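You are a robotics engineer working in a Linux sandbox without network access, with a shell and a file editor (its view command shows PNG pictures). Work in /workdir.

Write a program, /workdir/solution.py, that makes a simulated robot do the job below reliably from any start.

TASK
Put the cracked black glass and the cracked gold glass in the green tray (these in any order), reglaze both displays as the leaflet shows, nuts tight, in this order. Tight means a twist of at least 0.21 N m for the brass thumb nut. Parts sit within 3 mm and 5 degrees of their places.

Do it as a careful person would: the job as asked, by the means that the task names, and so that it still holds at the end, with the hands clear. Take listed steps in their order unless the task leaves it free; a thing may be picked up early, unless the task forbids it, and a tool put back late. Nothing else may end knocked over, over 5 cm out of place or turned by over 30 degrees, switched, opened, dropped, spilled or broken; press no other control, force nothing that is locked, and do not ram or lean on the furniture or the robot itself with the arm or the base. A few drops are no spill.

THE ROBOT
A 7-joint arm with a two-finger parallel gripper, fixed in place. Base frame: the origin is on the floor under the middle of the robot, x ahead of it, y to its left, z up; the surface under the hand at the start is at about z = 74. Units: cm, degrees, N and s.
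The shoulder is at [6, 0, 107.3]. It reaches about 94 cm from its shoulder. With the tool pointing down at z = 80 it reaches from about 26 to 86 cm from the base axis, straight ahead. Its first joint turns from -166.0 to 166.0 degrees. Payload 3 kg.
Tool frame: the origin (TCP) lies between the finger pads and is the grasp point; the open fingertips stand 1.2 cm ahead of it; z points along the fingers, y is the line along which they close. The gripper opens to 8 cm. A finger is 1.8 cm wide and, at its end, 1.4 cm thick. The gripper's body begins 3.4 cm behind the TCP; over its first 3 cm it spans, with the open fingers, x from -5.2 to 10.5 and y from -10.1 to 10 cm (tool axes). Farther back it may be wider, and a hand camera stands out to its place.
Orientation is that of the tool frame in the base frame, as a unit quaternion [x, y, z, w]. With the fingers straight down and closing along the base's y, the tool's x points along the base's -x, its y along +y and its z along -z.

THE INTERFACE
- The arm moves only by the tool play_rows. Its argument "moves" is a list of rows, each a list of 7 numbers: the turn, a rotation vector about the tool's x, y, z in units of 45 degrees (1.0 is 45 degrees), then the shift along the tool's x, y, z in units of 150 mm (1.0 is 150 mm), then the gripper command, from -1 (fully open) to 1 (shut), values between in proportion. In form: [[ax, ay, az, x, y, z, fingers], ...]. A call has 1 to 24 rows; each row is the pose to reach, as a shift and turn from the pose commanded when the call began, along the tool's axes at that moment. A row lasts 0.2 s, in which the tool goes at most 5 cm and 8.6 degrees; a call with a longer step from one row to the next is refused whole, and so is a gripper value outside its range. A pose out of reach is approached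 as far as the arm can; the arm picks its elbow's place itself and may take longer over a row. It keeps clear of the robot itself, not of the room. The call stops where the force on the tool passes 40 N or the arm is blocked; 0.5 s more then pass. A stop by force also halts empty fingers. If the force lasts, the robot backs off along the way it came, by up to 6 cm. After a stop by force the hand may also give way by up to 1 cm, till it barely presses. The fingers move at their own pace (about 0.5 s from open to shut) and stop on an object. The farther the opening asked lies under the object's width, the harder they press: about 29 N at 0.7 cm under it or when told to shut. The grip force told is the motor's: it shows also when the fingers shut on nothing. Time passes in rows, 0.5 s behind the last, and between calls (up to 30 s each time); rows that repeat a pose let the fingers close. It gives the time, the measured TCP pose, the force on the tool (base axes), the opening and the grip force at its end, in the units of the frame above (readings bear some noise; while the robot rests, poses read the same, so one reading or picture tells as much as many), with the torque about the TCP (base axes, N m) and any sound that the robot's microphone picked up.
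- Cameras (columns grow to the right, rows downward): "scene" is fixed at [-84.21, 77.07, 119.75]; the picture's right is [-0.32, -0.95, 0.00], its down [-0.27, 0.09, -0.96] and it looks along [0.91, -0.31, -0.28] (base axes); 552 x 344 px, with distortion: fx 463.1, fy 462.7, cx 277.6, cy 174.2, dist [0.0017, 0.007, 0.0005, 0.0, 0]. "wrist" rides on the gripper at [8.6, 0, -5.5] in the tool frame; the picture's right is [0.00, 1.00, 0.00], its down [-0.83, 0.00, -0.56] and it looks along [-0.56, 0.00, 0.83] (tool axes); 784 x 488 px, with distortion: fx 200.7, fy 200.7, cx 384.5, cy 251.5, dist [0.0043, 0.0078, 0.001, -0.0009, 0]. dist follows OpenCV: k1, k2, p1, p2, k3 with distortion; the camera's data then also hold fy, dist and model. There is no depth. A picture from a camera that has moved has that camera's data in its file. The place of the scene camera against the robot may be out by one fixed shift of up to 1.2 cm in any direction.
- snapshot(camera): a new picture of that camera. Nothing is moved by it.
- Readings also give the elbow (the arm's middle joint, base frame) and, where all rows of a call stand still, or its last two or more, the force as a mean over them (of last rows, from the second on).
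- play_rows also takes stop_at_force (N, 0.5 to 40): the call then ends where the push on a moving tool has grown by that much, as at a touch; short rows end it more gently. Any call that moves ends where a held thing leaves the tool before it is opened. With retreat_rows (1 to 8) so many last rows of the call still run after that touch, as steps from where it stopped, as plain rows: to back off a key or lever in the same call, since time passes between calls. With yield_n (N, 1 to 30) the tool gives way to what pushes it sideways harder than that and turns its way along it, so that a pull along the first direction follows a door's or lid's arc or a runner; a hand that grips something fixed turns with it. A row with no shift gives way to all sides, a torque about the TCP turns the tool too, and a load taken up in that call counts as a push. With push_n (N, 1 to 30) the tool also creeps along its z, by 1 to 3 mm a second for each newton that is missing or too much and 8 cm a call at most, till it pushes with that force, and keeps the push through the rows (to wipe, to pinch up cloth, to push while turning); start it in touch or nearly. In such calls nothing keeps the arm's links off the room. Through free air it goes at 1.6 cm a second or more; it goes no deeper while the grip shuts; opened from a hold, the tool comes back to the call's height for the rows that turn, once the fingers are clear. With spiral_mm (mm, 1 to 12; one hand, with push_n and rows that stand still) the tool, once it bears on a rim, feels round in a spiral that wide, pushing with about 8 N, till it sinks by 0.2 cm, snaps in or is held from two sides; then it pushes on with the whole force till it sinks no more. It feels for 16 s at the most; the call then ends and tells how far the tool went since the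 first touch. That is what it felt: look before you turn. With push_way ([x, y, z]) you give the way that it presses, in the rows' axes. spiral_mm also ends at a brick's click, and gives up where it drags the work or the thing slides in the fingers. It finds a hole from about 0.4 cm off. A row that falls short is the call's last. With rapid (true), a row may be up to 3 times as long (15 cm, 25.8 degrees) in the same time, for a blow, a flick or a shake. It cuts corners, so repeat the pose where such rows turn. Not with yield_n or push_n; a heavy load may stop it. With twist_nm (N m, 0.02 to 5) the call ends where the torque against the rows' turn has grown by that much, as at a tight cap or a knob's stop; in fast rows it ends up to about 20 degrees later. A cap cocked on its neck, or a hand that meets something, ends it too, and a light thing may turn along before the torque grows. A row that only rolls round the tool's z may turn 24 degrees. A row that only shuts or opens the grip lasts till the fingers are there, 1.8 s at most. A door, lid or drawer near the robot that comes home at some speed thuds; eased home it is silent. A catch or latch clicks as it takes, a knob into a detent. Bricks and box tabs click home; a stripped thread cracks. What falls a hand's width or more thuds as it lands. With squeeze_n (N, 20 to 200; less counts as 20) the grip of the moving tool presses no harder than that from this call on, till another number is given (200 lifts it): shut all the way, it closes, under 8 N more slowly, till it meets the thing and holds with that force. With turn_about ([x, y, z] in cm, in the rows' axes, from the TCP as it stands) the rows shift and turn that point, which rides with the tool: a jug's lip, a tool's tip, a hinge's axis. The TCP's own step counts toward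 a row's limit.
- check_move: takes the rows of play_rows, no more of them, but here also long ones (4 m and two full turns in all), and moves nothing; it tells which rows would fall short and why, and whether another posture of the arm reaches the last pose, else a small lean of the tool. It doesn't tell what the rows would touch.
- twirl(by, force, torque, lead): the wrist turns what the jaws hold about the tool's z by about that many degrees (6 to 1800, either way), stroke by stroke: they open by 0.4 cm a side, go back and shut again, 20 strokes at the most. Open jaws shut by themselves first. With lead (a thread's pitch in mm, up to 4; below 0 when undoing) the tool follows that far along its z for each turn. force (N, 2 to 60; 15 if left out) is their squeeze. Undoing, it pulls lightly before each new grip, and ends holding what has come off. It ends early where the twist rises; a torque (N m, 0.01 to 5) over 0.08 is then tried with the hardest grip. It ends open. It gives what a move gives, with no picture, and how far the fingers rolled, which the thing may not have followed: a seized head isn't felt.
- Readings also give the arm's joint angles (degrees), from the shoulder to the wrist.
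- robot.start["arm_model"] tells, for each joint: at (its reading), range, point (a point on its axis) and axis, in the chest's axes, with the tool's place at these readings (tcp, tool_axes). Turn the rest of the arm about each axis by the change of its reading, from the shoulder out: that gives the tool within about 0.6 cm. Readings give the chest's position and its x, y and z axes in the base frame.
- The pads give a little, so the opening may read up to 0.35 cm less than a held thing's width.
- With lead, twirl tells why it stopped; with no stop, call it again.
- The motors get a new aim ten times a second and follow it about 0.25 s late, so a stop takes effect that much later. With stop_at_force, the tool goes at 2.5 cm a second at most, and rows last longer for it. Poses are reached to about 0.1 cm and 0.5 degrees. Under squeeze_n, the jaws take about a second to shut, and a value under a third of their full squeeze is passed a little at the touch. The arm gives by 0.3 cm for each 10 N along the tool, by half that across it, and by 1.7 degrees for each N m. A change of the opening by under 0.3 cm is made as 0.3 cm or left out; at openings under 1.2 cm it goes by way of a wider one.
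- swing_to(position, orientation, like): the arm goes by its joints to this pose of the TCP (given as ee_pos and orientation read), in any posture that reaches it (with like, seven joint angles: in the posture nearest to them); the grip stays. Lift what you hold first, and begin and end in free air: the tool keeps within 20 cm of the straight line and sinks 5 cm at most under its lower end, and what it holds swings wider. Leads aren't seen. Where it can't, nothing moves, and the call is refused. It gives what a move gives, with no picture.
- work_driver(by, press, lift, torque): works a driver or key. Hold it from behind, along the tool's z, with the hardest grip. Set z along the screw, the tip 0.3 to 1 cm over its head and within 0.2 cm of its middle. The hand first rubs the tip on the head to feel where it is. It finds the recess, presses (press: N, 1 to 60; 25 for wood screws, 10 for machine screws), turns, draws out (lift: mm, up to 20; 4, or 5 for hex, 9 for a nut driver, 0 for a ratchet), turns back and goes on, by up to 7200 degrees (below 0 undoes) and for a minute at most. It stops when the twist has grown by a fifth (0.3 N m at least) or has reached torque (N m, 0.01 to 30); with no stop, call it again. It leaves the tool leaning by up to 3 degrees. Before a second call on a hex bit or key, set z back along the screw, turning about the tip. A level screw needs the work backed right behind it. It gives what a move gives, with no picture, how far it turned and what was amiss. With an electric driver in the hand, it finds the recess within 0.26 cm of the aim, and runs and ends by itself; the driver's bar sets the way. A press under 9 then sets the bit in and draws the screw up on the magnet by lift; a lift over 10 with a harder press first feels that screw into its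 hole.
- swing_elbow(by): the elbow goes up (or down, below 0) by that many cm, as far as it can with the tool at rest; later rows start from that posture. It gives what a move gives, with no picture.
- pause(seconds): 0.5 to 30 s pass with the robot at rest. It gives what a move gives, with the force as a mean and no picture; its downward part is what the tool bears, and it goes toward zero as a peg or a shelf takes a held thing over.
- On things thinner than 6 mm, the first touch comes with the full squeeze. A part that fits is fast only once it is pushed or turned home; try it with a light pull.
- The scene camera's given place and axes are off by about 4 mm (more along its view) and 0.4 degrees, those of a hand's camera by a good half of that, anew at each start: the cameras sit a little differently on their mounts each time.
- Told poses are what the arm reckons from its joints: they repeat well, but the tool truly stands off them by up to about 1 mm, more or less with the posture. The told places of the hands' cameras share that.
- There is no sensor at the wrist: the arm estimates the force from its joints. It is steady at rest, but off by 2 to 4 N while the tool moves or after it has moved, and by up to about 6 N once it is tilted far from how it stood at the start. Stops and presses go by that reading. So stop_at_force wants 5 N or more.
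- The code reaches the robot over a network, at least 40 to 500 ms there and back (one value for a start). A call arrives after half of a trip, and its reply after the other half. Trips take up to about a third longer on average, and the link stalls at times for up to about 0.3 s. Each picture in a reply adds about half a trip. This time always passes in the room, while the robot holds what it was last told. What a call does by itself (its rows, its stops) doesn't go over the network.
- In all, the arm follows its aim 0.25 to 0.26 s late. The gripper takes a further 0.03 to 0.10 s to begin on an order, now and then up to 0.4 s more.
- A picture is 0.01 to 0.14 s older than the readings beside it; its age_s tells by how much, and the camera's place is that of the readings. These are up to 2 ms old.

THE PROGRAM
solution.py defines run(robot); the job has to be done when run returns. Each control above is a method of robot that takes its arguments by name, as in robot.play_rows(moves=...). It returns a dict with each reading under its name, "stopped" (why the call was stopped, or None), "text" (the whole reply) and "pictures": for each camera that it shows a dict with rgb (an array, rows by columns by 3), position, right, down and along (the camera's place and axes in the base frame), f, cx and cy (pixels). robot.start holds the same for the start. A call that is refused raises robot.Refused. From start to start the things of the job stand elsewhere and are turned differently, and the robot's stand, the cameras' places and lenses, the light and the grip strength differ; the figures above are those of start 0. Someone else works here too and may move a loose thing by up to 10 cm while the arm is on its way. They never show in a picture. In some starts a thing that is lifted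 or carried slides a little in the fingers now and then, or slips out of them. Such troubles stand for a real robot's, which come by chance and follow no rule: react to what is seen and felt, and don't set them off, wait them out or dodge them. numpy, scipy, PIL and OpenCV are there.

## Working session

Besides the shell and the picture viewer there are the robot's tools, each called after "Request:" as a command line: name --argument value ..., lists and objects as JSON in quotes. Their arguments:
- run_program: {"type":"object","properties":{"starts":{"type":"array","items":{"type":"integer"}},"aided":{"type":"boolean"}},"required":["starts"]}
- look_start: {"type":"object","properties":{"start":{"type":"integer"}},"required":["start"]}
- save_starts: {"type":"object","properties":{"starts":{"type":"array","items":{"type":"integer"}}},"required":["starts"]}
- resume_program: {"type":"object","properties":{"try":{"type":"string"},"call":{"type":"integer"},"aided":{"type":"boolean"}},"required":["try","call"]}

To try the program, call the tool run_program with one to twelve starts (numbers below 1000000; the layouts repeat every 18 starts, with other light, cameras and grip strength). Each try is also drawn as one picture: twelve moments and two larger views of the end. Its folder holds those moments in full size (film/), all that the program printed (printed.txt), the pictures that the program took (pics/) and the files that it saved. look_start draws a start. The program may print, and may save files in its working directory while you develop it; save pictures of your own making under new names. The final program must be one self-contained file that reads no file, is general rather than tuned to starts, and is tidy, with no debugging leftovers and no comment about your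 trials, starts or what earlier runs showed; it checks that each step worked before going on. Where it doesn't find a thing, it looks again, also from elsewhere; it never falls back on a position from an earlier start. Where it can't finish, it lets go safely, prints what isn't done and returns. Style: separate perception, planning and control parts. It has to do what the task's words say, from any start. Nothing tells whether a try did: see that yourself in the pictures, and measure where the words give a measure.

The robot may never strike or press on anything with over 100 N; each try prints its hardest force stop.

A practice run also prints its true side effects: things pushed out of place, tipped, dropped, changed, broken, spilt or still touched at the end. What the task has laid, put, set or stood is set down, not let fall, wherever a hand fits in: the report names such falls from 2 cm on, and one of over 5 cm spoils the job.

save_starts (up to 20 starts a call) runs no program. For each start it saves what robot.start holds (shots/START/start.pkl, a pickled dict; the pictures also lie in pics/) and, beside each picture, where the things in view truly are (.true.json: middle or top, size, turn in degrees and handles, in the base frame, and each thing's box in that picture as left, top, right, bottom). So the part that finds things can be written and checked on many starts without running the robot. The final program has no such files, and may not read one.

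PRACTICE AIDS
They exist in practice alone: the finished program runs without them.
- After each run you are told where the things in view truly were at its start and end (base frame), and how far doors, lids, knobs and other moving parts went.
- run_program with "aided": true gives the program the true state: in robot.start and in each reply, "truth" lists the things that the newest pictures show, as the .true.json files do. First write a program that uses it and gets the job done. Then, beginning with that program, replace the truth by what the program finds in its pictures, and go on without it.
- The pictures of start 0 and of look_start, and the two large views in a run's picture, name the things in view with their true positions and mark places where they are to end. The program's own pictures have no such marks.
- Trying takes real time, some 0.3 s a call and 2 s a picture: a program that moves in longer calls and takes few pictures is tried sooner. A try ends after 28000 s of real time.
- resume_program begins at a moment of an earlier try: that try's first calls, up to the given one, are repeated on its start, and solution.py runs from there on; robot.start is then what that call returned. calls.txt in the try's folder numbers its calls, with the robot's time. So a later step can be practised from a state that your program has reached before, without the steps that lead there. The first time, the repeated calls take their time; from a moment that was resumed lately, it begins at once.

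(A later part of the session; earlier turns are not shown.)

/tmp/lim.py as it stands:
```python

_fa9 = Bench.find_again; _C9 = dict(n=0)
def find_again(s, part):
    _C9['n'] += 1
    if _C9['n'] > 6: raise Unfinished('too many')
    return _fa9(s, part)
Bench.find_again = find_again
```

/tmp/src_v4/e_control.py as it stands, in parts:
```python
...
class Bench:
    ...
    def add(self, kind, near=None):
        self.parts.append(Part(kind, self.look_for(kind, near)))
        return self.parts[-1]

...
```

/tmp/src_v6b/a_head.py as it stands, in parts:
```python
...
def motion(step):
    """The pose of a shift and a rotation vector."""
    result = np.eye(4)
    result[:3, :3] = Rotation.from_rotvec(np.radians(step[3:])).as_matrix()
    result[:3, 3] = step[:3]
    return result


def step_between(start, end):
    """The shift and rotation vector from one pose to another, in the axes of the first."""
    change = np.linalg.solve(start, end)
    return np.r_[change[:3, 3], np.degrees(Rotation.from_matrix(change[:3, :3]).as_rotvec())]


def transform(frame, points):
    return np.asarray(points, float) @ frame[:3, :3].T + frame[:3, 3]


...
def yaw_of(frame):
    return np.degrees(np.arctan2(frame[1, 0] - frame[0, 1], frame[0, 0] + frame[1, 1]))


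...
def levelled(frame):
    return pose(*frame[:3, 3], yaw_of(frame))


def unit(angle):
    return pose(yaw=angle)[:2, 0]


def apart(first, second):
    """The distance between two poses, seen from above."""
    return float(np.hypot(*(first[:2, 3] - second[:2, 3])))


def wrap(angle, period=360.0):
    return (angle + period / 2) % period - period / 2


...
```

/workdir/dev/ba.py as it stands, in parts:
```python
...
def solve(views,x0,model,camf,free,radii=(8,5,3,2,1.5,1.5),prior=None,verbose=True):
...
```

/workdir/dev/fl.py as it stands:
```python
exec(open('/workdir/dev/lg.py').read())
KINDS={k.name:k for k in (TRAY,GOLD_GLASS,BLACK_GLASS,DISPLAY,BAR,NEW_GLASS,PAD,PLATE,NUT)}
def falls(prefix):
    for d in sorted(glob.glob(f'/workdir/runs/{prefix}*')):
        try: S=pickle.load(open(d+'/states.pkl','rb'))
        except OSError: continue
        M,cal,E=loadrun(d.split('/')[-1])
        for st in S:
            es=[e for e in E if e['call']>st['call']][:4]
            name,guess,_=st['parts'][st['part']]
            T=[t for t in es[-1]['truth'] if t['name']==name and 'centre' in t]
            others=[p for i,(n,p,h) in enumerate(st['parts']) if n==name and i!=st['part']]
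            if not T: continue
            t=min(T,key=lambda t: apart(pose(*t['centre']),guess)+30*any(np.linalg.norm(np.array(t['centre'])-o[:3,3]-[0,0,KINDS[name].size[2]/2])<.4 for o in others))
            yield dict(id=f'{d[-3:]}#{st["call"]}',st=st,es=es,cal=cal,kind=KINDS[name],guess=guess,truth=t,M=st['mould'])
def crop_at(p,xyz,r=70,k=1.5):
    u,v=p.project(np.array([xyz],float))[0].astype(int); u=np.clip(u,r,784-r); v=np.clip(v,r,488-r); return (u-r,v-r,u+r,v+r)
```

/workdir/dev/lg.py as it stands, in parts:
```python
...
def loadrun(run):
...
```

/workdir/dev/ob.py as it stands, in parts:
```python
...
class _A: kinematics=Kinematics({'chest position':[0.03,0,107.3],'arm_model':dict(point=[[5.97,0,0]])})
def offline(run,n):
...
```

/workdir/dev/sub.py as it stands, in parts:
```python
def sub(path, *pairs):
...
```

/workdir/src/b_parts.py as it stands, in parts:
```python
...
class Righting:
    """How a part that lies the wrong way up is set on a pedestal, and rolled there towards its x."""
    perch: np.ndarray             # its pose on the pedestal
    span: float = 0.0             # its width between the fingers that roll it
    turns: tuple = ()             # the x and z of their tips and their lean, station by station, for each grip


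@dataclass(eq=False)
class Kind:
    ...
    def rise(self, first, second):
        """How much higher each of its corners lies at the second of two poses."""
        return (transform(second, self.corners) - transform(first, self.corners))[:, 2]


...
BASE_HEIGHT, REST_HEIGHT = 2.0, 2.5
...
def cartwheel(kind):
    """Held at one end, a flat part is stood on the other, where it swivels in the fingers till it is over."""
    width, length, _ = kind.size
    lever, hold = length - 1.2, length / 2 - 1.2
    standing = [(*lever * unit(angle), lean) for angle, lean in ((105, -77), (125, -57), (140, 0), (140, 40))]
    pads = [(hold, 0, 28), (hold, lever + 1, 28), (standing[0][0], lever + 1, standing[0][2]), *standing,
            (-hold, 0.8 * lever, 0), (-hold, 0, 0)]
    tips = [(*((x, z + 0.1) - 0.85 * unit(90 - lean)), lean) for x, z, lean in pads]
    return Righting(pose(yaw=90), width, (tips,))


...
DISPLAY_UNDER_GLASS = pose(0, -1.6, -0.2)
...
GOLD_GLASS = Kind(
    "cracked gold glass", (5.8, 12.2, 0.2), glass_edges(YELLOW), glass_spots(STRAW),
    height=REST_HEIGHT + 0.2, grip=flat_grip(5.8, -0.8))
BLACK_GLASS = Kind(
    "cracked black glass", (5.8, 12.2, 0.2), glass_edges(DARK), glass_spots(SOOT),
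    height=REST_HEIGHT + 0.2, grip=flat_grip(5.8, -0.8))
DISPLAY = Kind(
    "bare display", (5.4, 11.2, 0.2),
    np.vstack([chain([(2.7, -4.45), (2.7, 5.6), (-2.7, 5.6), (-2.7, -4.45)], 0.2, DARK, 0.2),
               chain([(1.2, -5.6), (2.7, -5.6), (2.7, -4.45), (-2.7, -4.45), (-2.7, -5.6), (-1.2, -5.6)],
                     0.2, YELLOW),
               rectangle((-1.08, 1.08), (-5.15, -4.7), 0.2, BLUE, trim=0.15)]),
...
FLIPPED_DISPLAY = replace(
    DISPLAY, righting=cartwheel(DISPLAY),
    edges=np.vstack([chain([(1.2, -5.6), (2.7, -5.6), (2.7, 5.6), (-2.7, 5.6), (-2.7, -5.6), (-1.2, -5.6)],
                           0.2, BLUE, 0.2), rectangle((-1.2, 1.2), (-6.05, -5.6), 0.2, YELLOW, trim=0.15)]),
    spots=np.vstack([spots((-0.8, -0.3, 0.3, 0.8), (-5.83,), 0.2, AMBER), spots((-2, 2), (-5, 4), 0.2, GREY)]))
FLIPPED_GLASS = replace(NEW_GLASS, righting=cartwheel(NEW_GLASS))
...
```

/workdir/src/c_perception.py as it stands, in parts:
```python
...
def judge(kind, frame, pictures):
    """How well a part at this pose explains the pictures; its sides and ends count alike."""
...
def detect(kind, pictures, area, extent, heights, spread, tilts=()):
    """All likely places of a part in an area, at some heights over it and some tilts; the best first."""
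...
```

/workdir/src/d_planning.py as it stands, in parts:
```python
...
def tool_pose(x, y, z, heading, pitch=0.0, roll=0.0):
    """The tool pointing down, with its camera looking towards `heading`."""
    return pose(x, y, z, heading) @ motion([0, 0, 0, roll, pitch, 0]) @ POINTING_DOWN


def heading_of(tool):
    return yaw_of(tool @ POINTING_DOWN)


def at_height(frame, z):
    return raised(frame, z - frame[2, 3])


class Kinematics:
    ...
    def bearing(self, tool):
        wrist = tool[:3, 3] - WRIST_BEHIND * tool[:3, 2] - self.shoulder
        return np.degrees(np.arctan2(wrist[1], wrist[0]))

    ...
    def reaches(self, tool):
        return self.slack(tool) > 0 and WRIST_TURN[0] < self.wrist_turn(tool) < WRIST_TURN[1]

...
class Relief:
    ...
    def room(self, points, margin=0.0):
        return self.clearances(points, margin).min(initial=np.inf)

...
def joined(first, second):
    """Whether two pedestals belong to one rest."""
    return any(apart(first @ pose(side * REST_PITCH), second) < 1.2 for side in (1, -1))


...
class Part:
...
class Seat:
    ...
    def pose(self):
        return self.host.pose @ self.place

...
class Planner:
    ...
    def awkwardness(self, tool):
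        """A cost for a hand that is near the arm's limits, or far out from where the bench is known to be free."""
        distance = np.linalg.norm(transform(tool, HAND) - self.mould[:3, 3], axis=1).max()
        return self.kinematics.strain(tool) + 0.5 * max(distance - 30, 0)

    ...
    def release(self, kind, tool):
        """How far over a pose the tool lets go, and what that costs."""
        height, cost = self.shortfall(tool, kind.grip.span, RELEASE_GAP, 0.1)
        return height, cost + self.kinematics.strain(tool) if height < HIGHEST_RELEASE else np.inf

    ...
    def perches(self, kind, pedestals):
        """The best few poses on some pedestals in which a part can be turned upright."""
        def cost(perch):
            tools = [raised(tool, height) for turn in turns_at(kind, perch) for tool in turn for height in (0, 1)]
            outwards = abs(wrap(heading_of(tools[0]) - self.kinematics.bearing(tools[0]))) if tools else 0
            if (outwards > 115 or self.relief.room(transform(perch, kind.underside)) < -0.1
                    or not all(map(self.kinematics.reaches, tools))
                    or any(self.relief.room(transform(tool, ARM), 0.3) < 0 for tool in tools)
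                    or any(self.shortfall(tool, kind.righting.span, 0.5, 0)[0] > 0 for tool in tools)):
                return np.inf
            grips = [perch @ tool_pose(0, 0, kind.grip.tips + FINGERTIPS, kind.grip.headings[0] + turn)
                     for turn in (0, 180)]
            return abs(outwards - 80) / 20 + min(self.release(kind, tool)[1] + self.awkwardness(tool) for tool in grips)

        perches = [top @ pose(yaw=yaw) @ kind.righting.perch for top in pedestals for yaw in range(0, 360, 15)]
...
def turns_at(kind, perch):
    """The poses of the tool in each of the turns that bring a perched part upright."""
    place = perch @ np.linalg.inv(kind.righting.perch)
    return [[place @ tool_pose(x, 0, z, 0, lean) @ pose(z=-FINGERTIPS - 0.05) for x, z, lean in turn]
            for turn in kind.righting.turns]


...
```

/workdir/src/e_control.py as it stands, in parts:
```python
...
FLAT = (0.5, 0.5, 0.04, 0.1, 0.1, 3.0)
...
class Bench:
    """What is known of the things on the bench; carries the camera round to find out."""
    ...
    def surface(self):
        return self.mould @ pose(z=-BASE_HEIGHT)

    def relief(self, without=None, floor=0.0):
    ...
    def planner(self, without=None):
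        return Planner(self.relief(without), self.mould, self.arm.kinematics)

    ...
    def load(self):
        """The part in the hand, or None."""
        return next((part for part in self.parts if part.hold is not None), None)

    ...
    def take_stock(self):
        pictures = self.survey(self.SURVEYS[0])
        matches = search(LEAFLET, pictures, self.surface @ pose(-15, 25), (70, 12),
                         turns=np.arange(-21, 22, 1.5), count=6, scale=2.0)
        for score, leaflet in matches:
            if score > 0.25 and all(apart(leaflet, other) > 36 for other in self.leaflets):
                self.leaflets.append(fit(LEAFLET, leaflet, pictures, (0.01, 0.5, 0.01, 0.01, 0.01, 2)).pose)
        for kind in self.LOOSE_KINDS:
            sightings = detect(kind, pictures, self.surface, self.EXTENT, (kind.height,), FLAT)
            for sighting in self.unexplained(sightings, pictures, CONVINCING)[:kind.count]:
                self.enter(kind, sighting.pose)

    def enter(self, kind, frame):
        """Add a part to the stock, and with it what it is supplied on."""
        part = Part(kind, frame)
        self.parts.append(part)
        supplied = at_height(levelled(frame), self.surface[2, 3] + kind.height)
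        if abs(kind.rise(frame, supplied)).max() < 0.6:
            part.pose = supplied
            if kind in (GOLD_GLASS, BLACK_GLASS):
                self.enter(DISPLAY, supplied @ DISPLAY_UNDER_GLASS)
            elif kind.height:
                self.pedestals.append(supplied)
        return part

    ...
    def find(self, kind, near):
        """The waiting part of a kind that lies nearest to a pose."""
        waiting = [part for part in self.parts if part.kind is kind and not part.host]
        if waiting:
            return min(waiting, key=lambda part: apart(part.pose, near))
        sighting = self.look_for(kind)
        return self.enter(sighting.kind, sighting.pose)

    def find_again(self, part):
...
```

Request:
resume_program --try "059_start503" --call 381 --aided true

```text
start 503: the program ran to its end; ended at 729 s after 33 calls; force stops 2, the hardest at 43 N; side effects: gp glass0 is still touched; picture: runs/060_start503/film.png
truly, at the start (base frame, cm): cracked black glass middle [14.9, 58.5, 76.8], turned -42.0 degrees; scrap top [31.6, 67.1, 74.4], turned -45.0 degrees; cracked gold glass middle [21.7, 52.3, 76.8], turned -42.0 degrees; bare display middle [13.8, 57.3, 76.6], turned -42.0 degrees; new white glass middle [48.6, 24.2, 76.6], turned -45.0 degrees; orange press pad middle [6.1, 64.1, 76.7], turned -53.0 degrees; black guide bar middle [57.3, 54.0, 74.7], turned -68.0 degrees; bare display middle [20.6, 51.2, 76.6], turned -42.0 degrees; new white glass middle [55.2, 17.7, 76.6], turned -45.0 degrees; orange press pad middle [24.9, 81.3, 76.7], turned -32.0 degrees; black guide bar middle [35.1, 32.1, 74.7], turned 136.0 degrees; clear press plate middle [68.6, 33.0, 75.7], turned 90.0 degrees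; brass thumb nut middle [42.8, 15.5, 74.7], turned 99.0 degrees; brass thumb nut middle [62.3, 10.6, 74.7], turned 27.0 degrees; new glass rest middle [51.9, 20.9, 75.2], turned -45.0 degrees; bonding mould middle [42.7, 44.3, 76.8], turned -45.0 degrees
truly, at the end (base frame, cm): cracked black glass middle [30.6, 68.2, 74.7], turned -45.0 degrees; scrap top [31.6, 67.1, 74.4], turned -45.0 degrees; cracked gold glass middle [32.8, 66.1, 74.5], turned -45.0 degrees; bare display middle [39.8, 47.3, 76.7], turned -45.0 degrees; new white glass middle [48.5, 24.4, 85.5], turned -27.0 degrees; orange press pad middle [6.1, 64.1, 76.7], turned -53.0 degrees; black guide bar middle [47.3, 48.8, 76.7], turned -45.0 degrees; bare display middle [45.8, 41.3, 76.7], turned -45.0 degrees; new white glass middle [55.2, 17.7, 76.6], turned -45.0 degrees; orange press pad middle [24.9, 81.3, 76.7], turned -32.0 degrees; black guide bar middle [38.2, 39.7, 76.7], turned 135.0 degrees; clear press plate middle [68.6, 33.0, 75.7], turned 90.0 degrees; brass thumb nut middle [42.8, 15.5, 74.7], turned 99.0 degrees; brass thumb nut middle [62.3, 10.6, 74.7], turned 27.0 degrees; new glass rest middle [51.9, 21.0, 75.2], turned -45.0 degrees; bonding mould middle [42.7, 44.3, 76.8], turned -45.0 degrees
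0 [ 5.09 -0.    0.45] w 6.76 0.0 F [-0.6 -0.3  2.9] [0.15, 0.09, -0.18] [ 15.  42.  22. 107. -29.  64.  -5.] (array([0.09, 0.06, 0.1 ]), array([4.25, 0.06, 2.66]), 180)
(1, None) [ 5.09  0.14 12.51] w 5.72 41.4 F [-1.4  1.2  1.4] [-0.02, -0.16, -0.29] [ 13.  28.  25. 108. -23.  75. -10.] (array([ 0.13,  0.2 , 12.2 ]), array([4.22, 0.06, 2.63]), 180)
(2, None) [-3.230e+00  1.000e-02  1.213e+01] w 5.72 41.5 F [ 1.9 -6.3  2.6] [-0.27, 0.21, 0.64] [-76.  90.  62. 162. -17. -28. -95.] (array([-1.47, -0.03,  7.4 ]), array([ 4.23, -0.02,  2.75]), 75)
(3, None) [-3.24 -0.02 10.78] w 5.72 41.9 F [ 2.2 -5.3  4.1] [-0.36, 0.48, 0.49] [-76.  91.  60. 161. -18. -28. -96.] (array([-1.47, -0.03,  6.  ]), array([ 4.27, -0.03,  2.78]), 75)
(3.5, None) [-4.92  0.09 10.43] w 5.72 41.7 F [ 1.3 -2.1 14. ] [0.12, 0.24, 0.48] [-73.  78.  63. 164. -10. -30. -91.] (array([-2.83,  0.12,  5.8 ]), array([3.51, 0.03, 3.68]), 70)
(4, None) [-6.74 -0.07  9.24] w 5.72 42.8 F [-1.1 -4.2 11. ] [0.11, 0.28, 0.5] [-69.  65.  67. 165.  -1. -30. -86.] (array([-3.62, -0.11,  5.1 ]), array([ 1.76, -0.02,  4.88]), 56)
(4.5, None) [-7.55 -0.12  8.26] w 5.77 42.0 F [-0.4 -2.4  7.1] [0.41, 0.06, 0.03] [-53.  26.  72. 162.  23. -11. -70.] (array([-3.76, -0.07,  4.5 ]), array([-1.56,  0.04,  5.11]), 47)
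(5, None) [-8.34  0.01  7.58] w 5.72 41.6 F [-0.7 -1.6  4.8] [0.42, 0.05, -0.12] [ -3.   7.  25. 153.  -9.  21. -30.] (array([-4.3 ,  0.07,  4.1 ]), array([-4.04,  0.07,  3.47]), 40)
(5.5, None) [-8.29 -0.05  7.51] w 5.72 41.4 F [-1.8  0.3  6.7] [0.33, -0.3, -0.34] [  5.  13.  22. 140. -23.  47. -15.] (array([-4.3 ,  0.07,  4.  ]), array([-4.96,  0.17,  1.9 ]), 39)
(6, None) [-8.16  0.04  7.42] w 5.64 38.1 F [-1.  -0.3  3.3] [0.15, -0.24, -0.23] [ 11.  23.  20. 126. -27.  72. -10.] (array([-4.32,  0.3 ,  4.  ]), array([-5.15,  0.26,  0.13]), 39)
(7, None) [-4.87  0.04  9.11] w 5.64 38.4 F [-1.8  0.1  1.8] [0.1, -0.14, -0.32] [ -0.   8.  26. 147.  -9.  26. -28.] (array([0.3, 0.3, 9. ]), array([-5.17,  0.25,  0.06]), 8)
```

View /tmp/a.png

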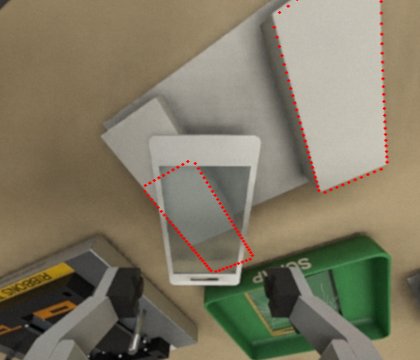

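```bash
cd /workdir && cat > /tmp/t4.py <<'EOF'
exec(open('/workdir/dev/ob.py').read())
for d in sorted(glob.glob('/workdir/runs/0[34][178]_*/log.pkl')):
    run=d.split('/')[-2]
    if run[:3] not in ('031','047','048'): continue
    M,cal,E=loadrun(run); ps=[pic(e,cal) for e in E[10:16] if abs(e['tool'][2,3]-M[2,3]-24)<1][:3]; out=[]
    S=M@pose(z=-BASE_HEIGHT)
    for K in (GOLD_GLASS,BLACK_GLASS):
        s=detect(K,ps,S,Bench.EXTENT,(K.height,),FLAT)[0]
        J=[judge(DISPLAY,s.pose@pose(yaw=t)@DISPLAY_UNDER_GLASS,ps) for t in (0,180)]
        out.append(f'{K.name[8:13]} m{s.merit:.2f} yaw {yaw_of(np.linalg.solve(M,s.pose)):5.0f} like {J[0].likeness:.2f} {J[1].likeness:.2f} merit {J[0].merit:.2f} {J[1].merit:.2f}')
    print(run,*out,sep=' | ',flush=True)
EOF
python3 /tmp/t4.py
```

```text
031_start300 | gold  m0.78 yaw   179 like 0.22 0.72 merit 0.13 0.41 | black m0.80 yaw    -1 like 1.00 0.37 merit 0.50 0.11
031_start301 | gold  m0.78 yaw  -177 like 0.25 0.70 merit 0.19 0.36 | black m0.84 yaw     3 like 1.00 0.47 merit 0.48 0.11
031_start302 | gold  m0.76 yaw  -178 like 0.25 0.73 merit 0.16 0.27 | black m0.83 yaw     2 like 0.88 0.27 merit 0.44 0.12
031_start303 | gold  m0.79 yaw    -2 like 0.78 0.18 merit 0.60 0.15 | black m0.84 yaw    -2 like 1.00 0.44 merit 0.59 0.16
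031_start304 | gold  m0.73 yaw    -5 like 0.78 0.22 merit 0.51 0.14 | black m0.82 yaw    -5 like 1.00 0.40 merit 0.39 0.07
031_start305 | gold  m0.80 yaw     3 like 0.78 0.22 merit 0.55 0.15 | black m0.84 yaw     3 like 1.00 0.47 merit 0.42 0.09
031_start306 | gold  m0.79 yaw   -14 like 0.78 0.22 merit 0.60 0.15 | black m0.86 yaw   -14 like 1.00 0.27 merit 0.49 0.14
031_start307 | gold  m0.81 yaw     0 like 0.76 0.18 merit 0.60 0.19 | black m0.82 yaw     0 like 1.00 0.44 merit 0.61 0.16
031_start308 | gold  m0.82 yaw  -169 like 0.18 0.78 merit 0.12 0.46 | black m0.90 yaw    11 like 1.00 0.44 merit 0.53 0.15
031_start309 | gold  m0.78 yaw     5 like 0.76 0.18 merit 0.58 0.16 | black m0.87 yaw     4 like 1.00 0.50 merit 0.49 0.15
031_start310 | gold  m0.81 yaw   179 like 0.22 0.78 merit 0.13 0.52 | black m0.89 yaw    -1 like 1.00 0.44 merit 0.53 0.15
031_start311 | gold  m0.72 yaw    -6 like 0.78 0.18 merit 0.58 0.15 | black m0.77 yaw    -6 like 1.00 0.37 merit 0.47 0.13
047_start400 | gold  m0.74 yaw   179 like 0.22 0.72 merit 0.09 0.52 | black m0.86 yaw    -1 like 1.00 0.44 merit 0.51 0.13
047_start401 | gold  m0.78 yaw    -6 like 0.78 0.18 merit 0.60 0.12 | black m0.83 yaw    -6 like 1.00 0.44 merit 0.47 0.13
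047_start402 | gold  m0.72 yaw    -5 like 0.78 0.22 merit 0.54 0.13 | black m0.79 yaw    -5 like 1.00 0.43 merit 0.52 0.10
047_start403 | gold  m0.72 yaw  -179 like 0.25 0.57 merit 0.15 0.39 | black m0.84 yaw     1 like 0.82 0.43 merit 0.42 0.08
047_start404 | gold  m0.78 yaw     6 like 0.70 0.29 merit 0.59 0.23 | black m0.89 yaw     6 like 1.00 0.44 merit 0.59 0.15
047_start405 | gold  m0.82 yaw    14 like 0.78 0.22 merit 0.65 0.16 | black m0.92 yaw    14 like 1.00 0.50 merit 0.58 0.12
047_start406 | gold  m0.76 yaw    -3 like 0.76 0.19 merit 0.48 0.10 | black m0.75 yaw    -3 like 1.00 0.44 merit 0.39 0.09
047_start407 | gold  m0.79 yaw     4 like 0.75 0.25 merit 0.60 0.20 | black m0.89 yaw  -176 like 0.50 1.00 merit 0.21 0.60
047_start408 | gold  m0.79 yaw   179 like 0.22 0.72 merit 0.14 0.39 | black m0.90 yaw    -1 like 1.00 0.28 merit 0.48 0.13
047_start409 | gold  m0.72 yaw  -176 like 0.25 0.75 merit 0.17 0.52 | black m0.80 yaw     3 like 1.00 0.47 merit 0.53 0.14
047_start410 | gold  m0.74 yaw  -178 like 0.25 0.67 merit 0.15 0.29 | black m0.78 yaw     2 like 0.88 0.43 merit 0.42 0.12
047_start411 | gold  m0.80 yaw    -2 like 0.78 0.18 merit 0.61 0.16 | black m0.85 yaw    -2 like 0.94 0.44 merit 0.58 0.18
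048_start500 | gold  m0.73 yaw  -177 like 0.25 0.68 merit 0.15 0.41 | black m0.82 yaw     3 like 0.94 0.32 merit 0.45 0.14
048_start501 | gold  m0.80 yaw    -2 like 0.78 0.18 merit 0.56 0.14 | black m0.73 yaw    -2 like 0.88 0.44 merit 0.51 0.14
048_start502 | gold  m0.73 yaw    -5 like 0.61 0.26 merit 0.58 0.14 | black m0.80 yaw    -5 like 1.00 0.47 merit 0.52 0.13
048_start503 | gold  m0.75 yaw  -177 like 0.22 0.78 merit 0.11 0.32 | black m0.85 yaw     3 like 1.00 0.44 merit 0.47 0.09
048_start504 | gold  m0.67 yaw   -14 like 0.78 0.22 merit 0.54 0.16 | black m0.64 yaw   -14 like 1.00 0.36 merit 0.47 0.13
048_start505 | gold  m0.80 yaw  -180 like 0.18 0.78 merit 0.13 0.40 | black m0.84 yaw     0 like 1.00 0.47 merit 0.44 0.12
048_start506 | gold  m0.79 yaw    11 like 0.78 0.22 merit 0.54 0.14 | black m0.86 yaw    11 like 1.00 0.50 merit 0.45 0.10
048_start507 | gold  m0.73 yaw     5 like 0.76 0.18 merit 0.60 0.17 | black m0.91 yaw     4 like 1.00 0.50 merit 0.55 0.18
048_start508 | gold  m0.81 yaw   179 like 0.22 0.78 merit 0.12 0.43 | black m0.88 yaw    -1 like 1.00 0.44 merit 0.54 0.12
048_start509 | gold  m0.75 yaw    -6 like 0.78 0.18 merit 0.62 0.13 | black m0.82 yaw    -6 like 1.00 0.39 merit 0.45 0.13
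048_start510 | gold  m0.74 yaw    -5 like 0.74 0.22 merit 0.51 0.14 | black m0.80 yaw    -5 like 1.00 0.38 merit 0.43 0.10
048_start511 | gold  m0.71 yaw     1 like 0.57 0.25 merit 0.45 0.14 | black m0.77 yaw     1 like 0.82 0.43 merit 0.42 0.10
```

```bash
cd /workdir && cat > /tmp/e.py <<'EOF'
exec(open('/workdir/dev/sub.py').read())
sub('src/b_parts.py',
(("    lever, hold = length - 1.2","    return Righting(pose(yaw=90)"),"""    lever, hold = length - 1.3, length / 2 - 1.3
    standing = [(*(lever - slack) * unit(angle), lean)
                for angle, slack, lean in ((105, 0, -77), (125, 0.1, -57), (140, 0.3, 0), (140, 0.3, 20))]
    pads = [(hold, 0, 28), (hold, lever + 1, 28), (standing[0][0], lever + 1, standing[0][2]), *standing,
            (-hold, 0.7 * lever, 0), (-hold, 0, 0)]
    tips = [(*((x, z + 0.1) - 0.75 * unit(90 - lean)), lean) for x, z, lean in pads]
"""))
sub('src/e_control.py',
("                self.enter(kind, sighting.pose)\n","                self.enter(kind, sighting.pose, pictures)\n"),
(("    def enter(self, kind, frame):","            elif kind.height:"),'''    def enter(self, kind, frame, pictures):
        """Add a part to the stock, and with it what it is supplied on; a ribbon shows which way round."""
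        part = Part(kind, frame)
        self.parts.append(part)
        supplied = at_height(levelled(frame), self.surface[2, 3] + kind.height)
        if abs(kind.rise(frame, supplied)).max() < 0.6:
            part.pose = supplied
            if kind in (GOLD_GLASS, BLACK_GLASS):
                part.pose = max(supplied, supplied @ pose(yaw=180),
                                key=lambda glass: judge(DISPLAY, glass @ DISPLAY_UNDER_GLASS, pictures).merit)
                self.enter(DISPLAY, part.pose @ DISPLAY_UNDER_GLASS, pictures)
'''),
("        return self.enter(sighting.kind, sighting.pose)\n","        return self.enter(sighting.kind, sighting.pose, sighting.pictures)\n"))
EOF
python3 /tmp/e.py; cat > /tmp/t.py <<'EOF'
exec(open('/workdir/dev/ob.py').read())
runs=[f'047_start{n}' for n in range(400,412)]+[f'048_start{n}' for n in range(500,512)]
seen=set()
for run in runs:
    lay=int(run.split('start')[1])%18
    if lay in seen: continue
    seen.add(lay); out=[]
    for n,K in ((2,FLIPPED_DISPLAY),(3,FLIPPED_DISPLAY),(6,FLIPPED_GLASS),(7,FLIPPED_GLASS)):
        b,part,seat=offline(run,n); t=time.time()
        P=b.planner(part).perches(K,b.pedestals)
        out.append(' '.join(f'{wrap(heading_of(turns_at(K,p)[0][0])-b.arm.kinematics.bearing(turns_at(K,p)[0][0])):.0f}/{wrap(yaw_of(p)-yaw_of(min(b.pedestals,key=lambda t:apart(t,p))),180):.0f}' for p in P))
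    print(lay,out,sum(joined(a,c) for a,c in combinations(b.pedestals,2)),flush=True)
EOF
python3 /tmp/t.py
```

```text
4 ['-22/0 65/-75 52/-90', '-22/0 -29/0 65/-75', '-47/-30 102/-30 -54/-30', '-47/-30 53/30 28/0'] 2
5 ['-23/0 61/-75 48/90', '-23/0 -30/0 61/-75', '-47/-30 -23/0 96/-30', '-47/-30 -23/0 96/-30'] 2
6 ['-30/0', '-30/0 -37/0', '-37/0 82/90 48/-75', '32/30 -37/0 41/30'] 2
7 ['64/-75 51/90 39/75', '-27/0 64/-75 51/90', '107/-30 98/-30 -51/-30', '107/-30 58/30 34/0'] 2
8 ['66/-75 53/90 40/75', '-26/0 66/-75 53/90', '110/-30 -42/-30 101/-30', '110/-30 -42/-30 41/30'] 2
9 ['62/-75 49/90 37/75', '-29/0 62/-75 49/90', '105/-30 -44/-30 97/-30', '105/-30 34/30 -44/-30'] 2
10 ['-31/0 52/-75 40/-90', '-31/0 -38/0 52/-75', '92/-30 -55/-30 -31/0', '92/-30 -55/-30 -31/0'] 2
11 ['', '', '-45/-30 43/75 -58/-45', '-45/-30 42/30 102/-75'] 2
12 ['-24/0 61/-75 48/90', '-24/0 -31/0 61/-75', '104/-30 22/0 -49/-30', '46/30 104/-30 22/0'] 2
13 ['58/-75 46/90 34/75', '-32/0 58/-75 46/90', '100/-30 -31/0 58/-75', '100/-30 44/30 53/30'] 2
14 ['68/-75 55/-90 43/75', '-24/0 68/-75 55/-90', '37/0 104/-30 -48/-30', '62/30 37/0 104/-30'] 2
15 ['67/-75 53/90 41/75', '-27/0 67/-75 53/90', '-44/-30 -20/0 103/-30', '39/30 -44/-30 -20/0'] 2
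16 ['-32/0 52/-75 39/90', '-32/0 -39/0 52/-75', '-56/-30 -31/0 87/-30', '-56/-30 43/30 -31/0'] 2
17 ['65/-75 52/90 39/75', '-28/0 65/-75 52/90', '109/-30 -45/-30 101/-30', '109/-30 -45/-30 44/30'] 2
0 ['-32/0 47/-75 35/90', '-32/0 113/-0 -40/0', '-56/-30 -32/0 112/-0', '-56/-30 -32/0 44/30'] 2
1 ['-28/0 57/-75 45/90', '-28/0 -35/0 57/-75', '100/-30 -53/-30 -28/0', '100/-30 -53/-30 -28/0'] 2
2 ['63/-75 51/90 39/75', '-27/0 63/-75 51/90', '106/-30 -42/-30 98/-30', '31/30 106/-30 -42/-30'] 2
3 ['-27/0 54/-75 41/90', '-27/0 -35/0 54/-75', '94/-30 -50/-30 -27/0', '42/30 94/-30 -50/-30'] 3
```

```bash
cd /workdir && python3 - <<'EOF'
import pickle,glob
s=pickle.load(open(sorted(glob.glob('shots/*/start.pkl'))[0],'rb'))
print(s['arm_model'])
EOF
ls dev
```

```text
{'at': [73.46, -8.51, 0.36, 126.77, 0.08, 61.74, 73.77], 'range': [[-164.0, 164.0], [-99.0, 99.0], [-164.0, 164.0], [6.0, 174.0], [-164.0, 164.0], [-33.0, 179.0], [-209.0, 119.0]], 'point': [[6.0, 0.0, 0.0], [6.0, 0.0, 0.0], [4.67, -4.48, 31.25], [6.94, 3.35, 32.47], [17.47, 39.58, 21.56], [17.47, 39.58, 21.56], [19.92, 48.04, 10.86]], 'axis': [[0.0, 0.0, 1.0], [-0.9586, 0.2846, 0.0], [-0.0421, -0.1419, 0.989], [-0.9604, 0.2787, -0.0009], [0.2459, 0.8458, -0.4734], [-0.9602, 0.2793, 0.0003], [-0.0002, 0.0002, -1.0]], 'slides': [False, False, False, False, False, False, False], 'tcp': [19.92, 48.04, 0.86], 'tool_axes': [[-1.0, -0.0002, 0.0002], [-0.0002, 1.0, 0.0002], [-0.0002, 0.0002, -1.0]]}
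ba.py
base0.py
cals.pkl
cam0.py
det.py
dims.py
drop.py
ds.py
errs.py
exp1.py
exp2.py
exp3.py
exp4.py
exp5.py
exp6.py
falls.pkl
falls.py
fl.py
lay.py
lg.py
m1.json
m1.py
m2.py
m3.pkl
m3.py
m4.pkl
m4.py
m5.pkl
m5.py
m6.py
mk.py
mk2.py
mont.py
moulds.pkl
ob.py
refit.py
s1.py
s2.py
s3.py
st.py
sub.py
t1.py
tight1.py
trace.py
```

```bash
cd /workdir && cat > dev/ik.py <<'EOF'
exec(open('/workdir/dev/ob.py').read())
AM=pickle.load(open(sorted(glob.glob('/workdir/shots/*/start.pkl'))[0],'rb'))['arm_model']
at,rng,pt,ax=[np.array(AM[k],float) for k in ('at','range','point','axis')]
T0=np.eye(4); T0[:3,:3]=np.array(AM['tool_axes']).T; T0[:3,3]=AM['tcp']
def fk(q):
    T=pose(0,0,107.3); el=None
    for i in range(7):
        if i==3: el=transform(T,pt[3])
        T=T@pose(*pt[i])@motion([0,0,0,*(ax[i]*(q[i]-at[i]))])@pose(*-pt[i])
    return T@T0,el
def follow(tools,q):
    out=[]
    for t in tools:
        q0=q.copy()
        r=least_squares(lambda x:np.r_[step_between(t,fk(x)[0])*[10,10,10,3,3,3],0.02*(x-q0)],np.clip(q,rng[:,0]+.1,rng[:,1]-.1),bounds=(rng[:,0],rng[:,1]),max_nfev=30); q=r.x
        out.append((np.abs(step_between(t,fk(q)[0])).max(),q,fk(q)[1]))
    return out
EOF
cat > /tmp/t5.py <<'EOF'
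exec(open('/workdir/dev/ik.py').read())
for dist in (42,48,56):
    for o in (-100,-80,-55,-40,-25,25,40,55,80,105):
        tools=[tool_pose(6+dist,0,88,o,l) for l in (0,-20,-40,-55,-66,-77)]
        e,q,el=follow(tools,np.array([0,10,0,130,0,50,-o],float))[-1]
        print(dist,o,f'err {e:.1f}',q.round(0),el.round(0),_A.kinematics.reaches(tools[-1]))
EOF
python3 /tmp/t5.py
```

```text
42 -100 err 0.0 [ 94.  67. -67. 132.  -3.  64. 119.] [ 11.  31. 117.] False
42 -80 err 0.0 [105.  69. -69. 145.  -9.  42. 119.] [  6.  31. 116.] True
42 -55 err 0.0 [-66. -79. 111. 160. -11.   9. 119.] [  0.  32. 110.] True
42 -40 err 0.0 [-65. -90. 115. 167.  -7. -14. 119.] [ -1.  32. 104.] True
42 -25 err 5.6 [  92.  -64. -105.  169. -164.   97.  119.] [ 15. -29. 119.] False
42 25 err 0.0 [  -7.    6.   -7.  164.  138.   71. -173.] [ 17.  -3. 138.] False
42 40 err 0.0 [ -10.   10.  -11.  159.  117.   73. -169.] [ 19.  -4. 137.] True
42 55 err 0.0 [ -14.   14.  -11.  153.   98.   77. -165.] [ 20.  -5. 136.] True
42 80 err 0.0 [ -20.   21.   -6.  139.   72.   85. -161.] [ 23.  -7. 134.] True
42 105 err 0.0 [ -23.   29.   -0.  124.   50.   94. -159.] [ 27.  -9. 131.] True
48 -100 err 0.0 [ 84.  68. -65. 121.  -7.  67. 119.] [ 17.  30. 116.] False
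48 -80 err 0.0 [ 94.  70. -69. 135. -13.  43. 119.] [ 11.  31. 115.] True
48 -55 err 0.0 [103.  81. -71. 151. -15.   8. 119.] [  6.  33. 110.] True
48 -40 err 0.0 [105.  93. -70. 157. -12. -15. 119.] [  5.  32. 103.] True
48 -25 err 4.4 [ -81.   65.   74.  159. -164.   93.  119.] [ 18. -28. 119.] False
48 25 err 0.0 [ -12.   12.    0.  155.  140.   66. -171.] [ 20.  -3. 137.] False
48 40 err 0.0 [ -20.   15.    3.  150.  118.   68. -166.] [ 21.  -5. 136.] True
48 55 err 0.0 [ -24.   18.    4.  143.   99.   72. -162.] [ 22.  -7. 135.] True
48 80 err 0.0 [ -29.   26.    6.  129.   71.   81. -155.] [ 25. -10. 132.] True
48 105 err 0.0 [ -28.   35.    8.  113.   50.   94. -152.] [ 29. -11. 128.] True
56 -100 err 0.0 [ 70.  69. -61. 103. -12.  72. 119.] [ 23.  27. 115.] False
56 -80 err 0.0 [ 81.  70. -66. 120. -18.  46. 119.] [ 18.  29. 115.] True
56 -55 err 0.0 [ 91.  82. -73. 137. -20.  10. 119.] [ 14.  32. 109.] True
56 -40 err 0.0 [ 92.  94. -75. 143. -16. -14. 119.] [ 13.  32. 103.] True
56 -25 err 2.9 [ -72.   66.   71.  145. -164.   87.  119.] [ 22. -26. 118.] True
56 25 err 0.0 [ -11.   20.    2.  141.  141.   60. -168.] [ 24.  -3. 134.] True
56 40 err 0.0 [ -34.   24.   21.  136.  117.   59. -164.] [ 24.  -9. 133.] True
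56 55 err 0.0 [ -40.   28.   23.  130.   96.   62. -157.] [ 25. -11. 132.] True
56 80 err 0.0 [ -38.   36.   20.  115.   67.   75. -147.] [ 27. -13. 128.] True
56 105 err 0.0 [ -33.   46.   17.   96.   47.   94. -142.] [ 31. -13. 123.] True
```

```bash
cd /workdir && cat > /tmp/e.py <<'EOF'
exec(open('/workdir/dev/sub.py').read())
sub('src/b_parts.py',
("""station by station, for each grip
""","""station by station, for each grip
    outwards: tuple = (-115, 115)                 # the ways of rolling that suit the wrist, from the arm's direction
"""),
("width, (tips,))","width, (tips,), (45, 115))"))
sub('src/d_planning.py',
(("            outwards = abs(wrap(","                    or not all(map(self.kinematics.reaches, tools))"),
"""            outwards = wrap(heading_of(tools[0]) - self.kinematics.bearing(tools[0])) if tools else 0
            if (not kind.righting.outwards[0] < outwards < kind.righting.outwards[1]
                    or self.relief.room(transform(perch, kind.underside)) < -0.1
"""),
("""            return abs(outwards - 80) / 20 + min(self.release(kind, tool)[1] + self.awkwardness(tool) for tool in grips)
""","""            release = min(self.release(kind, tool)[1] + self.awkwardness(tool) for tool in grips)
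            return release + abs(abs(outwards) - 80) / 20
"""))
EOF
python3 /tmp/e.py; python3 /tmp/t.py;  YAW=0 OLD=1 python3 dev/mk2.py 048_start503 6 1 /tmp/lim.py
```

```text
4 ['65/-75 52/-90', '65/-75 52/-90', '102/-30 64/-75 51/-90', '53/30 102/-30 64/-75'] 2
5 ['61/-75 48/90', '61/-75 48/90', '96/-30 60/-75 47/90', '96/-30 60/-75 47/90'] 2
6 ['', '', '82/90 48/-75', '82/90 69/75 48/-75'] 2
7 ['64/-75 51/90', '64/-75 51/90', '107/-30 98/-30 63/-75', '107/-30 58/30 98/-30'] 2
8 ['66/-75 53/90', '66/-75 53/90', '110/-30 101/-30 65/-75', '110/-30 101/-30 65/-75'] 2
9 ['62/-75 49/90', '62/-75 49/90', '105/-30 97/-30 61/-75', '105/-30 45/30 97/-30'] 2
10 ['52/-75', '52/-75', '92/-30 87/-30 78/-45', '92/-30 48/30 87/-30'] 2
11 ['', '', '', '102/-75 82/75 97/90'] 2
12 ['61/-75 48/90', '61/-75 48/90', '104/-30 98/-30 61/-75', '46/30 104/-30 54/30'] 2
13 ['58/-75 46/90', '58/-75 46/90', '100/-30 58/-75 45/90', '100/-30 53/30 58/-75'] 2
14 ['68/-75 55/-90', '68/-75 55/-90', '104/-30 60/-75 48/-90', '62/30 104/-30 69/30'] 2
15 ['67/-75 53/90', '67/-75 53/90', '103/-30 66/-75 93/90', '47/30 103/-30 66/-75'] 2
16 ['52/-75', '52/-75', '87/-30 51/-75 97/90', '87/-30 53/30 51/-75'] 2
17 ['65/-75 52/90', '65/-75 52/90', '109/-30 101/-30 65/-75', '109/-30 101/-30 65/-75'] 2
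0 ['47/-75', '113/-0 47/-75', '112/-0 72/-45 47/-75', '112/-0 72/-45 47/-75'] 2
1 ['57/-75', '57/-75', '100/-30 94/-30 57/-75', '100/-30 94/-30 57/-75'] 2
2 ['63/-75 51/90', '63/-75 51/90', '106/-30 98/-30 63/-75', '106/-30 98/-30 63/-75'] 2
3 ['54/-75', '54/-75', '94/-30 87/-30 79/-45', '94/-30 52/30 87/-30'] 3
1968 solution.py
['tray', 'glass', 'glass', 'pad', 'pad', 'glass', 'display', 'bar', 'bar', 'nut', 'nut', 'plate', 'glass', 'display'] 6 2
```

Request:
resume_program --try "048_start503" --call 265 --aided true

```text
start 503: the program ran to its end; ended at 689 s after 119 calls; force stops 0; side effects: none; picture: runs/061_start503/film.png
truly, at the start (base frame, cm): cracked black glass middle [14.9, 58.5, 76.8], turned -42.0 degrees; scrap top [31.6, 67.1, 74.4], turned -45.0 degrees; cracked gold glass middle [21.7, 52.3, 76.8], turned -42.0 degrees; bare display middle [13.8, 57.3, 76.6], turned -42.0 degrees; new white glass middle [48.6, 24.2, 76.6], turned -45.0 degrees; orange press pad middle [6.1, 64.1, 76.7], turned -53.0 degrees; black guide bar middle [57.3, 54.0, 74.7], turned -68.0 degrees; bare display middle [20.6, 51.2, 76.6], turned -42.0 degrees; new white glass middle [55.2, 17.7, 76.6], turned -45.0 degrees; orange press pad middle [24.9, 81.3, 76.7], turned -32.0 degrees; black guide bar middle [35.1, 32.1, 74.7], turned 136.0 degrees; clear press plate middle [68.6, 33.0, 75.7], turned 90.0 degrees; brass thumb nut middle [42.8, 15.5, 74.7], turned 99.0 degrees; brass thumb nut middle [62.3, 10.6, 74.7], turned 27.0 degrees; new glass rest middle [51.9, 20.9, 75.2], turned -45.0 degrees; bonding mould middle [42.7, 44.3, 76.8], turned -45.0 degrees
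truly, at the end (base frame, cm): cracked black glass middle [30.6, 68.2, 74.7], turned -45.0 degrees; scrap top [31.6, 67.1, 74.4], turned -45.0 degrees; cracked gold glass middle [32.8, 66.1, 74.5], turned -45.0 degrees; bare display middle [39.8, 47.3, 76.7], turned -45.0 degrees; new white glass middle [45.8, 41.4, 76.9], turned -45.0 degrees; orange press pad middle [6.1, 64.1, 76.7], turned -53.0 degrees; black guide bar middle [47.3, 48.8, 76.7], turned -45.0 degrees; bare display middle [45.8, 41.3, 76.7], turned -45.0 degrees; new white glass middle [55.2, 17.7, 76.6], turned -45.0 degrees; orange press pad middle [24.9, 81.3, 76.7], turned -32.0 degrees; black guide bar middle [38.2, 39.7, 76.7], turned 135.0 degrees; clear press plate middle [68.6, 33.0, 75.7], turned 90.0 degrees; brass thumb nut middle [42.8, 15.5, 74.7], turned 99.0 degrees; brass thumb nut middle [62.3, 10.6, 74.7], turned 27.0 degrees; bonding mould middle [42.7, 44.3, 76.8], turned -45.0 degrees; new glass rest middle [51.9, 20.9, 75.2], turned -45.0 degrees
Stopped: enough. Not done: lay the new glasses; lay the press pads; set the press plate over the studs; put the nuts on the studs; tighten the nuts.
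```

```bash
cd /workdir && cut -c1-175 runs/061_start503/trace.txt | grep -v "refresh\|locate\|same" | tail -n +15; YAW=180 OLD=1 python3 dev/mk2.py 048_start510 3 1 /tmp/lim.py
```

```text
  put_back holding=False
  LOOK_FOR new white glass #47
   found (13.29 -15.15 -1.86 y-0.6 t0.0,-3.0) m0.75 FLIPPED_GLASS TRUTH (13.27 -15.15 -1.72 y-180.0 ) tilt 177
   taken as FLIPPED_GLASS (13.29 -15.15 -1.86 y-0.6 t0.0,-3.0)
  grasp h-90 [ 0.04 -2.   -0.08] lean 0 open 7.2
  TURN_OVER #66 FLIPPED_GLASS (-20.48 -10.58 0.50 y-27.1 t0.0,0.0)
  #67 measure_hold (13.31 -15.05 -1.03 y-0.5 t-0.2,-3.1) m0.91 moved 0.01/0.4 err[-0.    0.04] hold[ 2.02 -0.    1.24]
  #83 STOP turn_over<make_ready<transfer: in row 13: the held thing left the tool; the commanded pose is F=[0.0, -1.9, 0.3] w=5.02
  put_back holding=False
  LOOK_FOR new white glass #85
   found (-12.64 -17.82 -2.05 y143.9 t-0.5,0.2) m0.85 FLIPPED_GLASS TRUTH (-12.68 -17.77 -1.92 y144.0 ) tilt 0
   taken as NEW_GLASS (-12.64 -17.82 -2.00 y143.9 t-0.0,0.0)
new white glass at (-12.64 -17.82 -2.00 y143.9 t-0.0,0.0) t=647.2 #95
  grasp h90 [-0.  -2.  -0.2] lean 0 open 7.2
  #108 measure_hold (4.22 -0.06 3.48 y0.3 t0.2,0.2) m0.97 moved 0.09/0.3 err[-0.03 -0.03] hold[-1.91 -0.    1.2 ]
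  #111 measure_hold (4.21 -0.01 1.74 y-0.2 t-0.0,0.1) m0.98 moved 0.02/0.1 err[ 0.   -0.09] hold[-1.89 -0.    1.19]
  #113 measure_hold (4.21 0.10 0.86 y-0.1 t0.1,0.2) m0.84 moved 0.02/0.2 err[-0.02 -0.11] hold[-1.91 -0.    1.19]
  #116 check        (4.18 0.17 0.82 y-0.1 t-0.1,-0.0) m0.87 moved 0.08/0.3 err[ 0.01 -0.05]
  put_back holding=False
real 187s cpu 20s pictures 39
1968 solution.py
['tray', 'glass', 'glass', 'pad', 'pad', 'glass', 'display', 'bar', 'bar', 'nut', 'nut', 'plate', 'glass', 'display'] 6 2
```

Request:
resume_program --try "048_start510" --call 182 --aided true

```text
start 510: the program ran to its end; ended at 494 s after 67 calls; force stops 0; side effects: none; picture: runs/062_start510/film.png
truly, at the start (base frame, cm): cracked black glass middle [11.0, 55.9, 76.8], turned -50.0 degrees; scrap top [26.5, 68.5, 74.4], turned -127.0 degrees; cracked gold glass middle [17.0, 48.9, 76.8], turned -50.0 degrees; bare display middle [9.8, 54.8, 76.6], turned -50.0 degrees; new white glass middle [44.2, 21.3, 76.6], turned -49.0 degrees; orange press pad middle [3.0, 65.0, 76.7], turned -17.0 degrees; black guide bar middle [50.0, 52.4, 74.7], turned 154.0 degrees; bare display middle [15.7, 47.8, 76.6], turned -50.0 degrees; new white glass middle [50.3, 14.4, 76.6], turned -49.0 degrees; orange press pad middle [16.8, 83.3, 76.7], turned -32.0 degrees; black guide bar middle [23.6, 33.6, 74.7], turned 138.0 degrees; clear press plate middle [59.4, 31.7, 75.7], turned -45.0 degrees; brass thumb nut middle [56.3, 11.1, 74.7], turned -49.0 degrees; brass thumb nut middle [73.4, 49.0, 74.7], turned 163.0 degrees; bonding mould middle [35.6, 44.3, 76.8], turned -45.0 degrees; display rest middle [12.8, 51.3, 75.2], turned -50.0 degrees
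truly, at the end (base frame, cm): cracked black glass middle [25.6, 67.3, 74.7], turned 53.0 degrees; scrap top [26.5, 68.5, 74.4], turned -127.0 degrees; cracked gold glass middle [27.5, 69.7, 74.5], turned 53.0 degrees; bare display middle [13.8, 52.3, 74.4], turned 130.0 degrees; new white glass middle [44.2, 21.3, 76.6], turned -49.0 degrees; orange press pad middle [3.0, 65.0, 76.7], turned -17.0 degrees; black guide bar middle [50.0, 52.4, 74.7], turned 154.0 degrees; bare display middle [38.6, 41.3, 76.7], turned -45.0 degrees; new white glass middle [50.3, 14.4, 76.6], turned -49.0 degrees; orange press pad middle [16.8, 83.3, 76.7], turned -32.0 degrees; black guide bar middle [23.6, 33.6, 74.7], turned 138.0 degrees; clear press plate middle [59.4, 31.7, 75.7], turned -45.0 degrees; brass thumb nut middle [56.3, 11.1, 74.7], turned -49.0 degrees; brass thumb nut middle [73.4, 49.0, 74.7], turned 163.0 degrees; display rest middle [12.7, 51.4, 75.2], turned -50.0 degrees; press pad rest middle [3.0, 65.0, 75.2], turned -17.0 degrees
Stopped: the bare display was not found. Not done: lay the displays on their beds; set the guide bars on their dowels; lay the new glasses; lay the press pads; set the press plate over the studs; put the nuts on the studs; tighten the nuts.
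```

```bash
cd /workdir && cut -c1-175 runs/062_start510/trace.txt | grep -v "locate\|same"
```

```text
start
  LOOK_FOR bare display #1
  put_back holding=False
real 115s cpu 37s pictures 33
```

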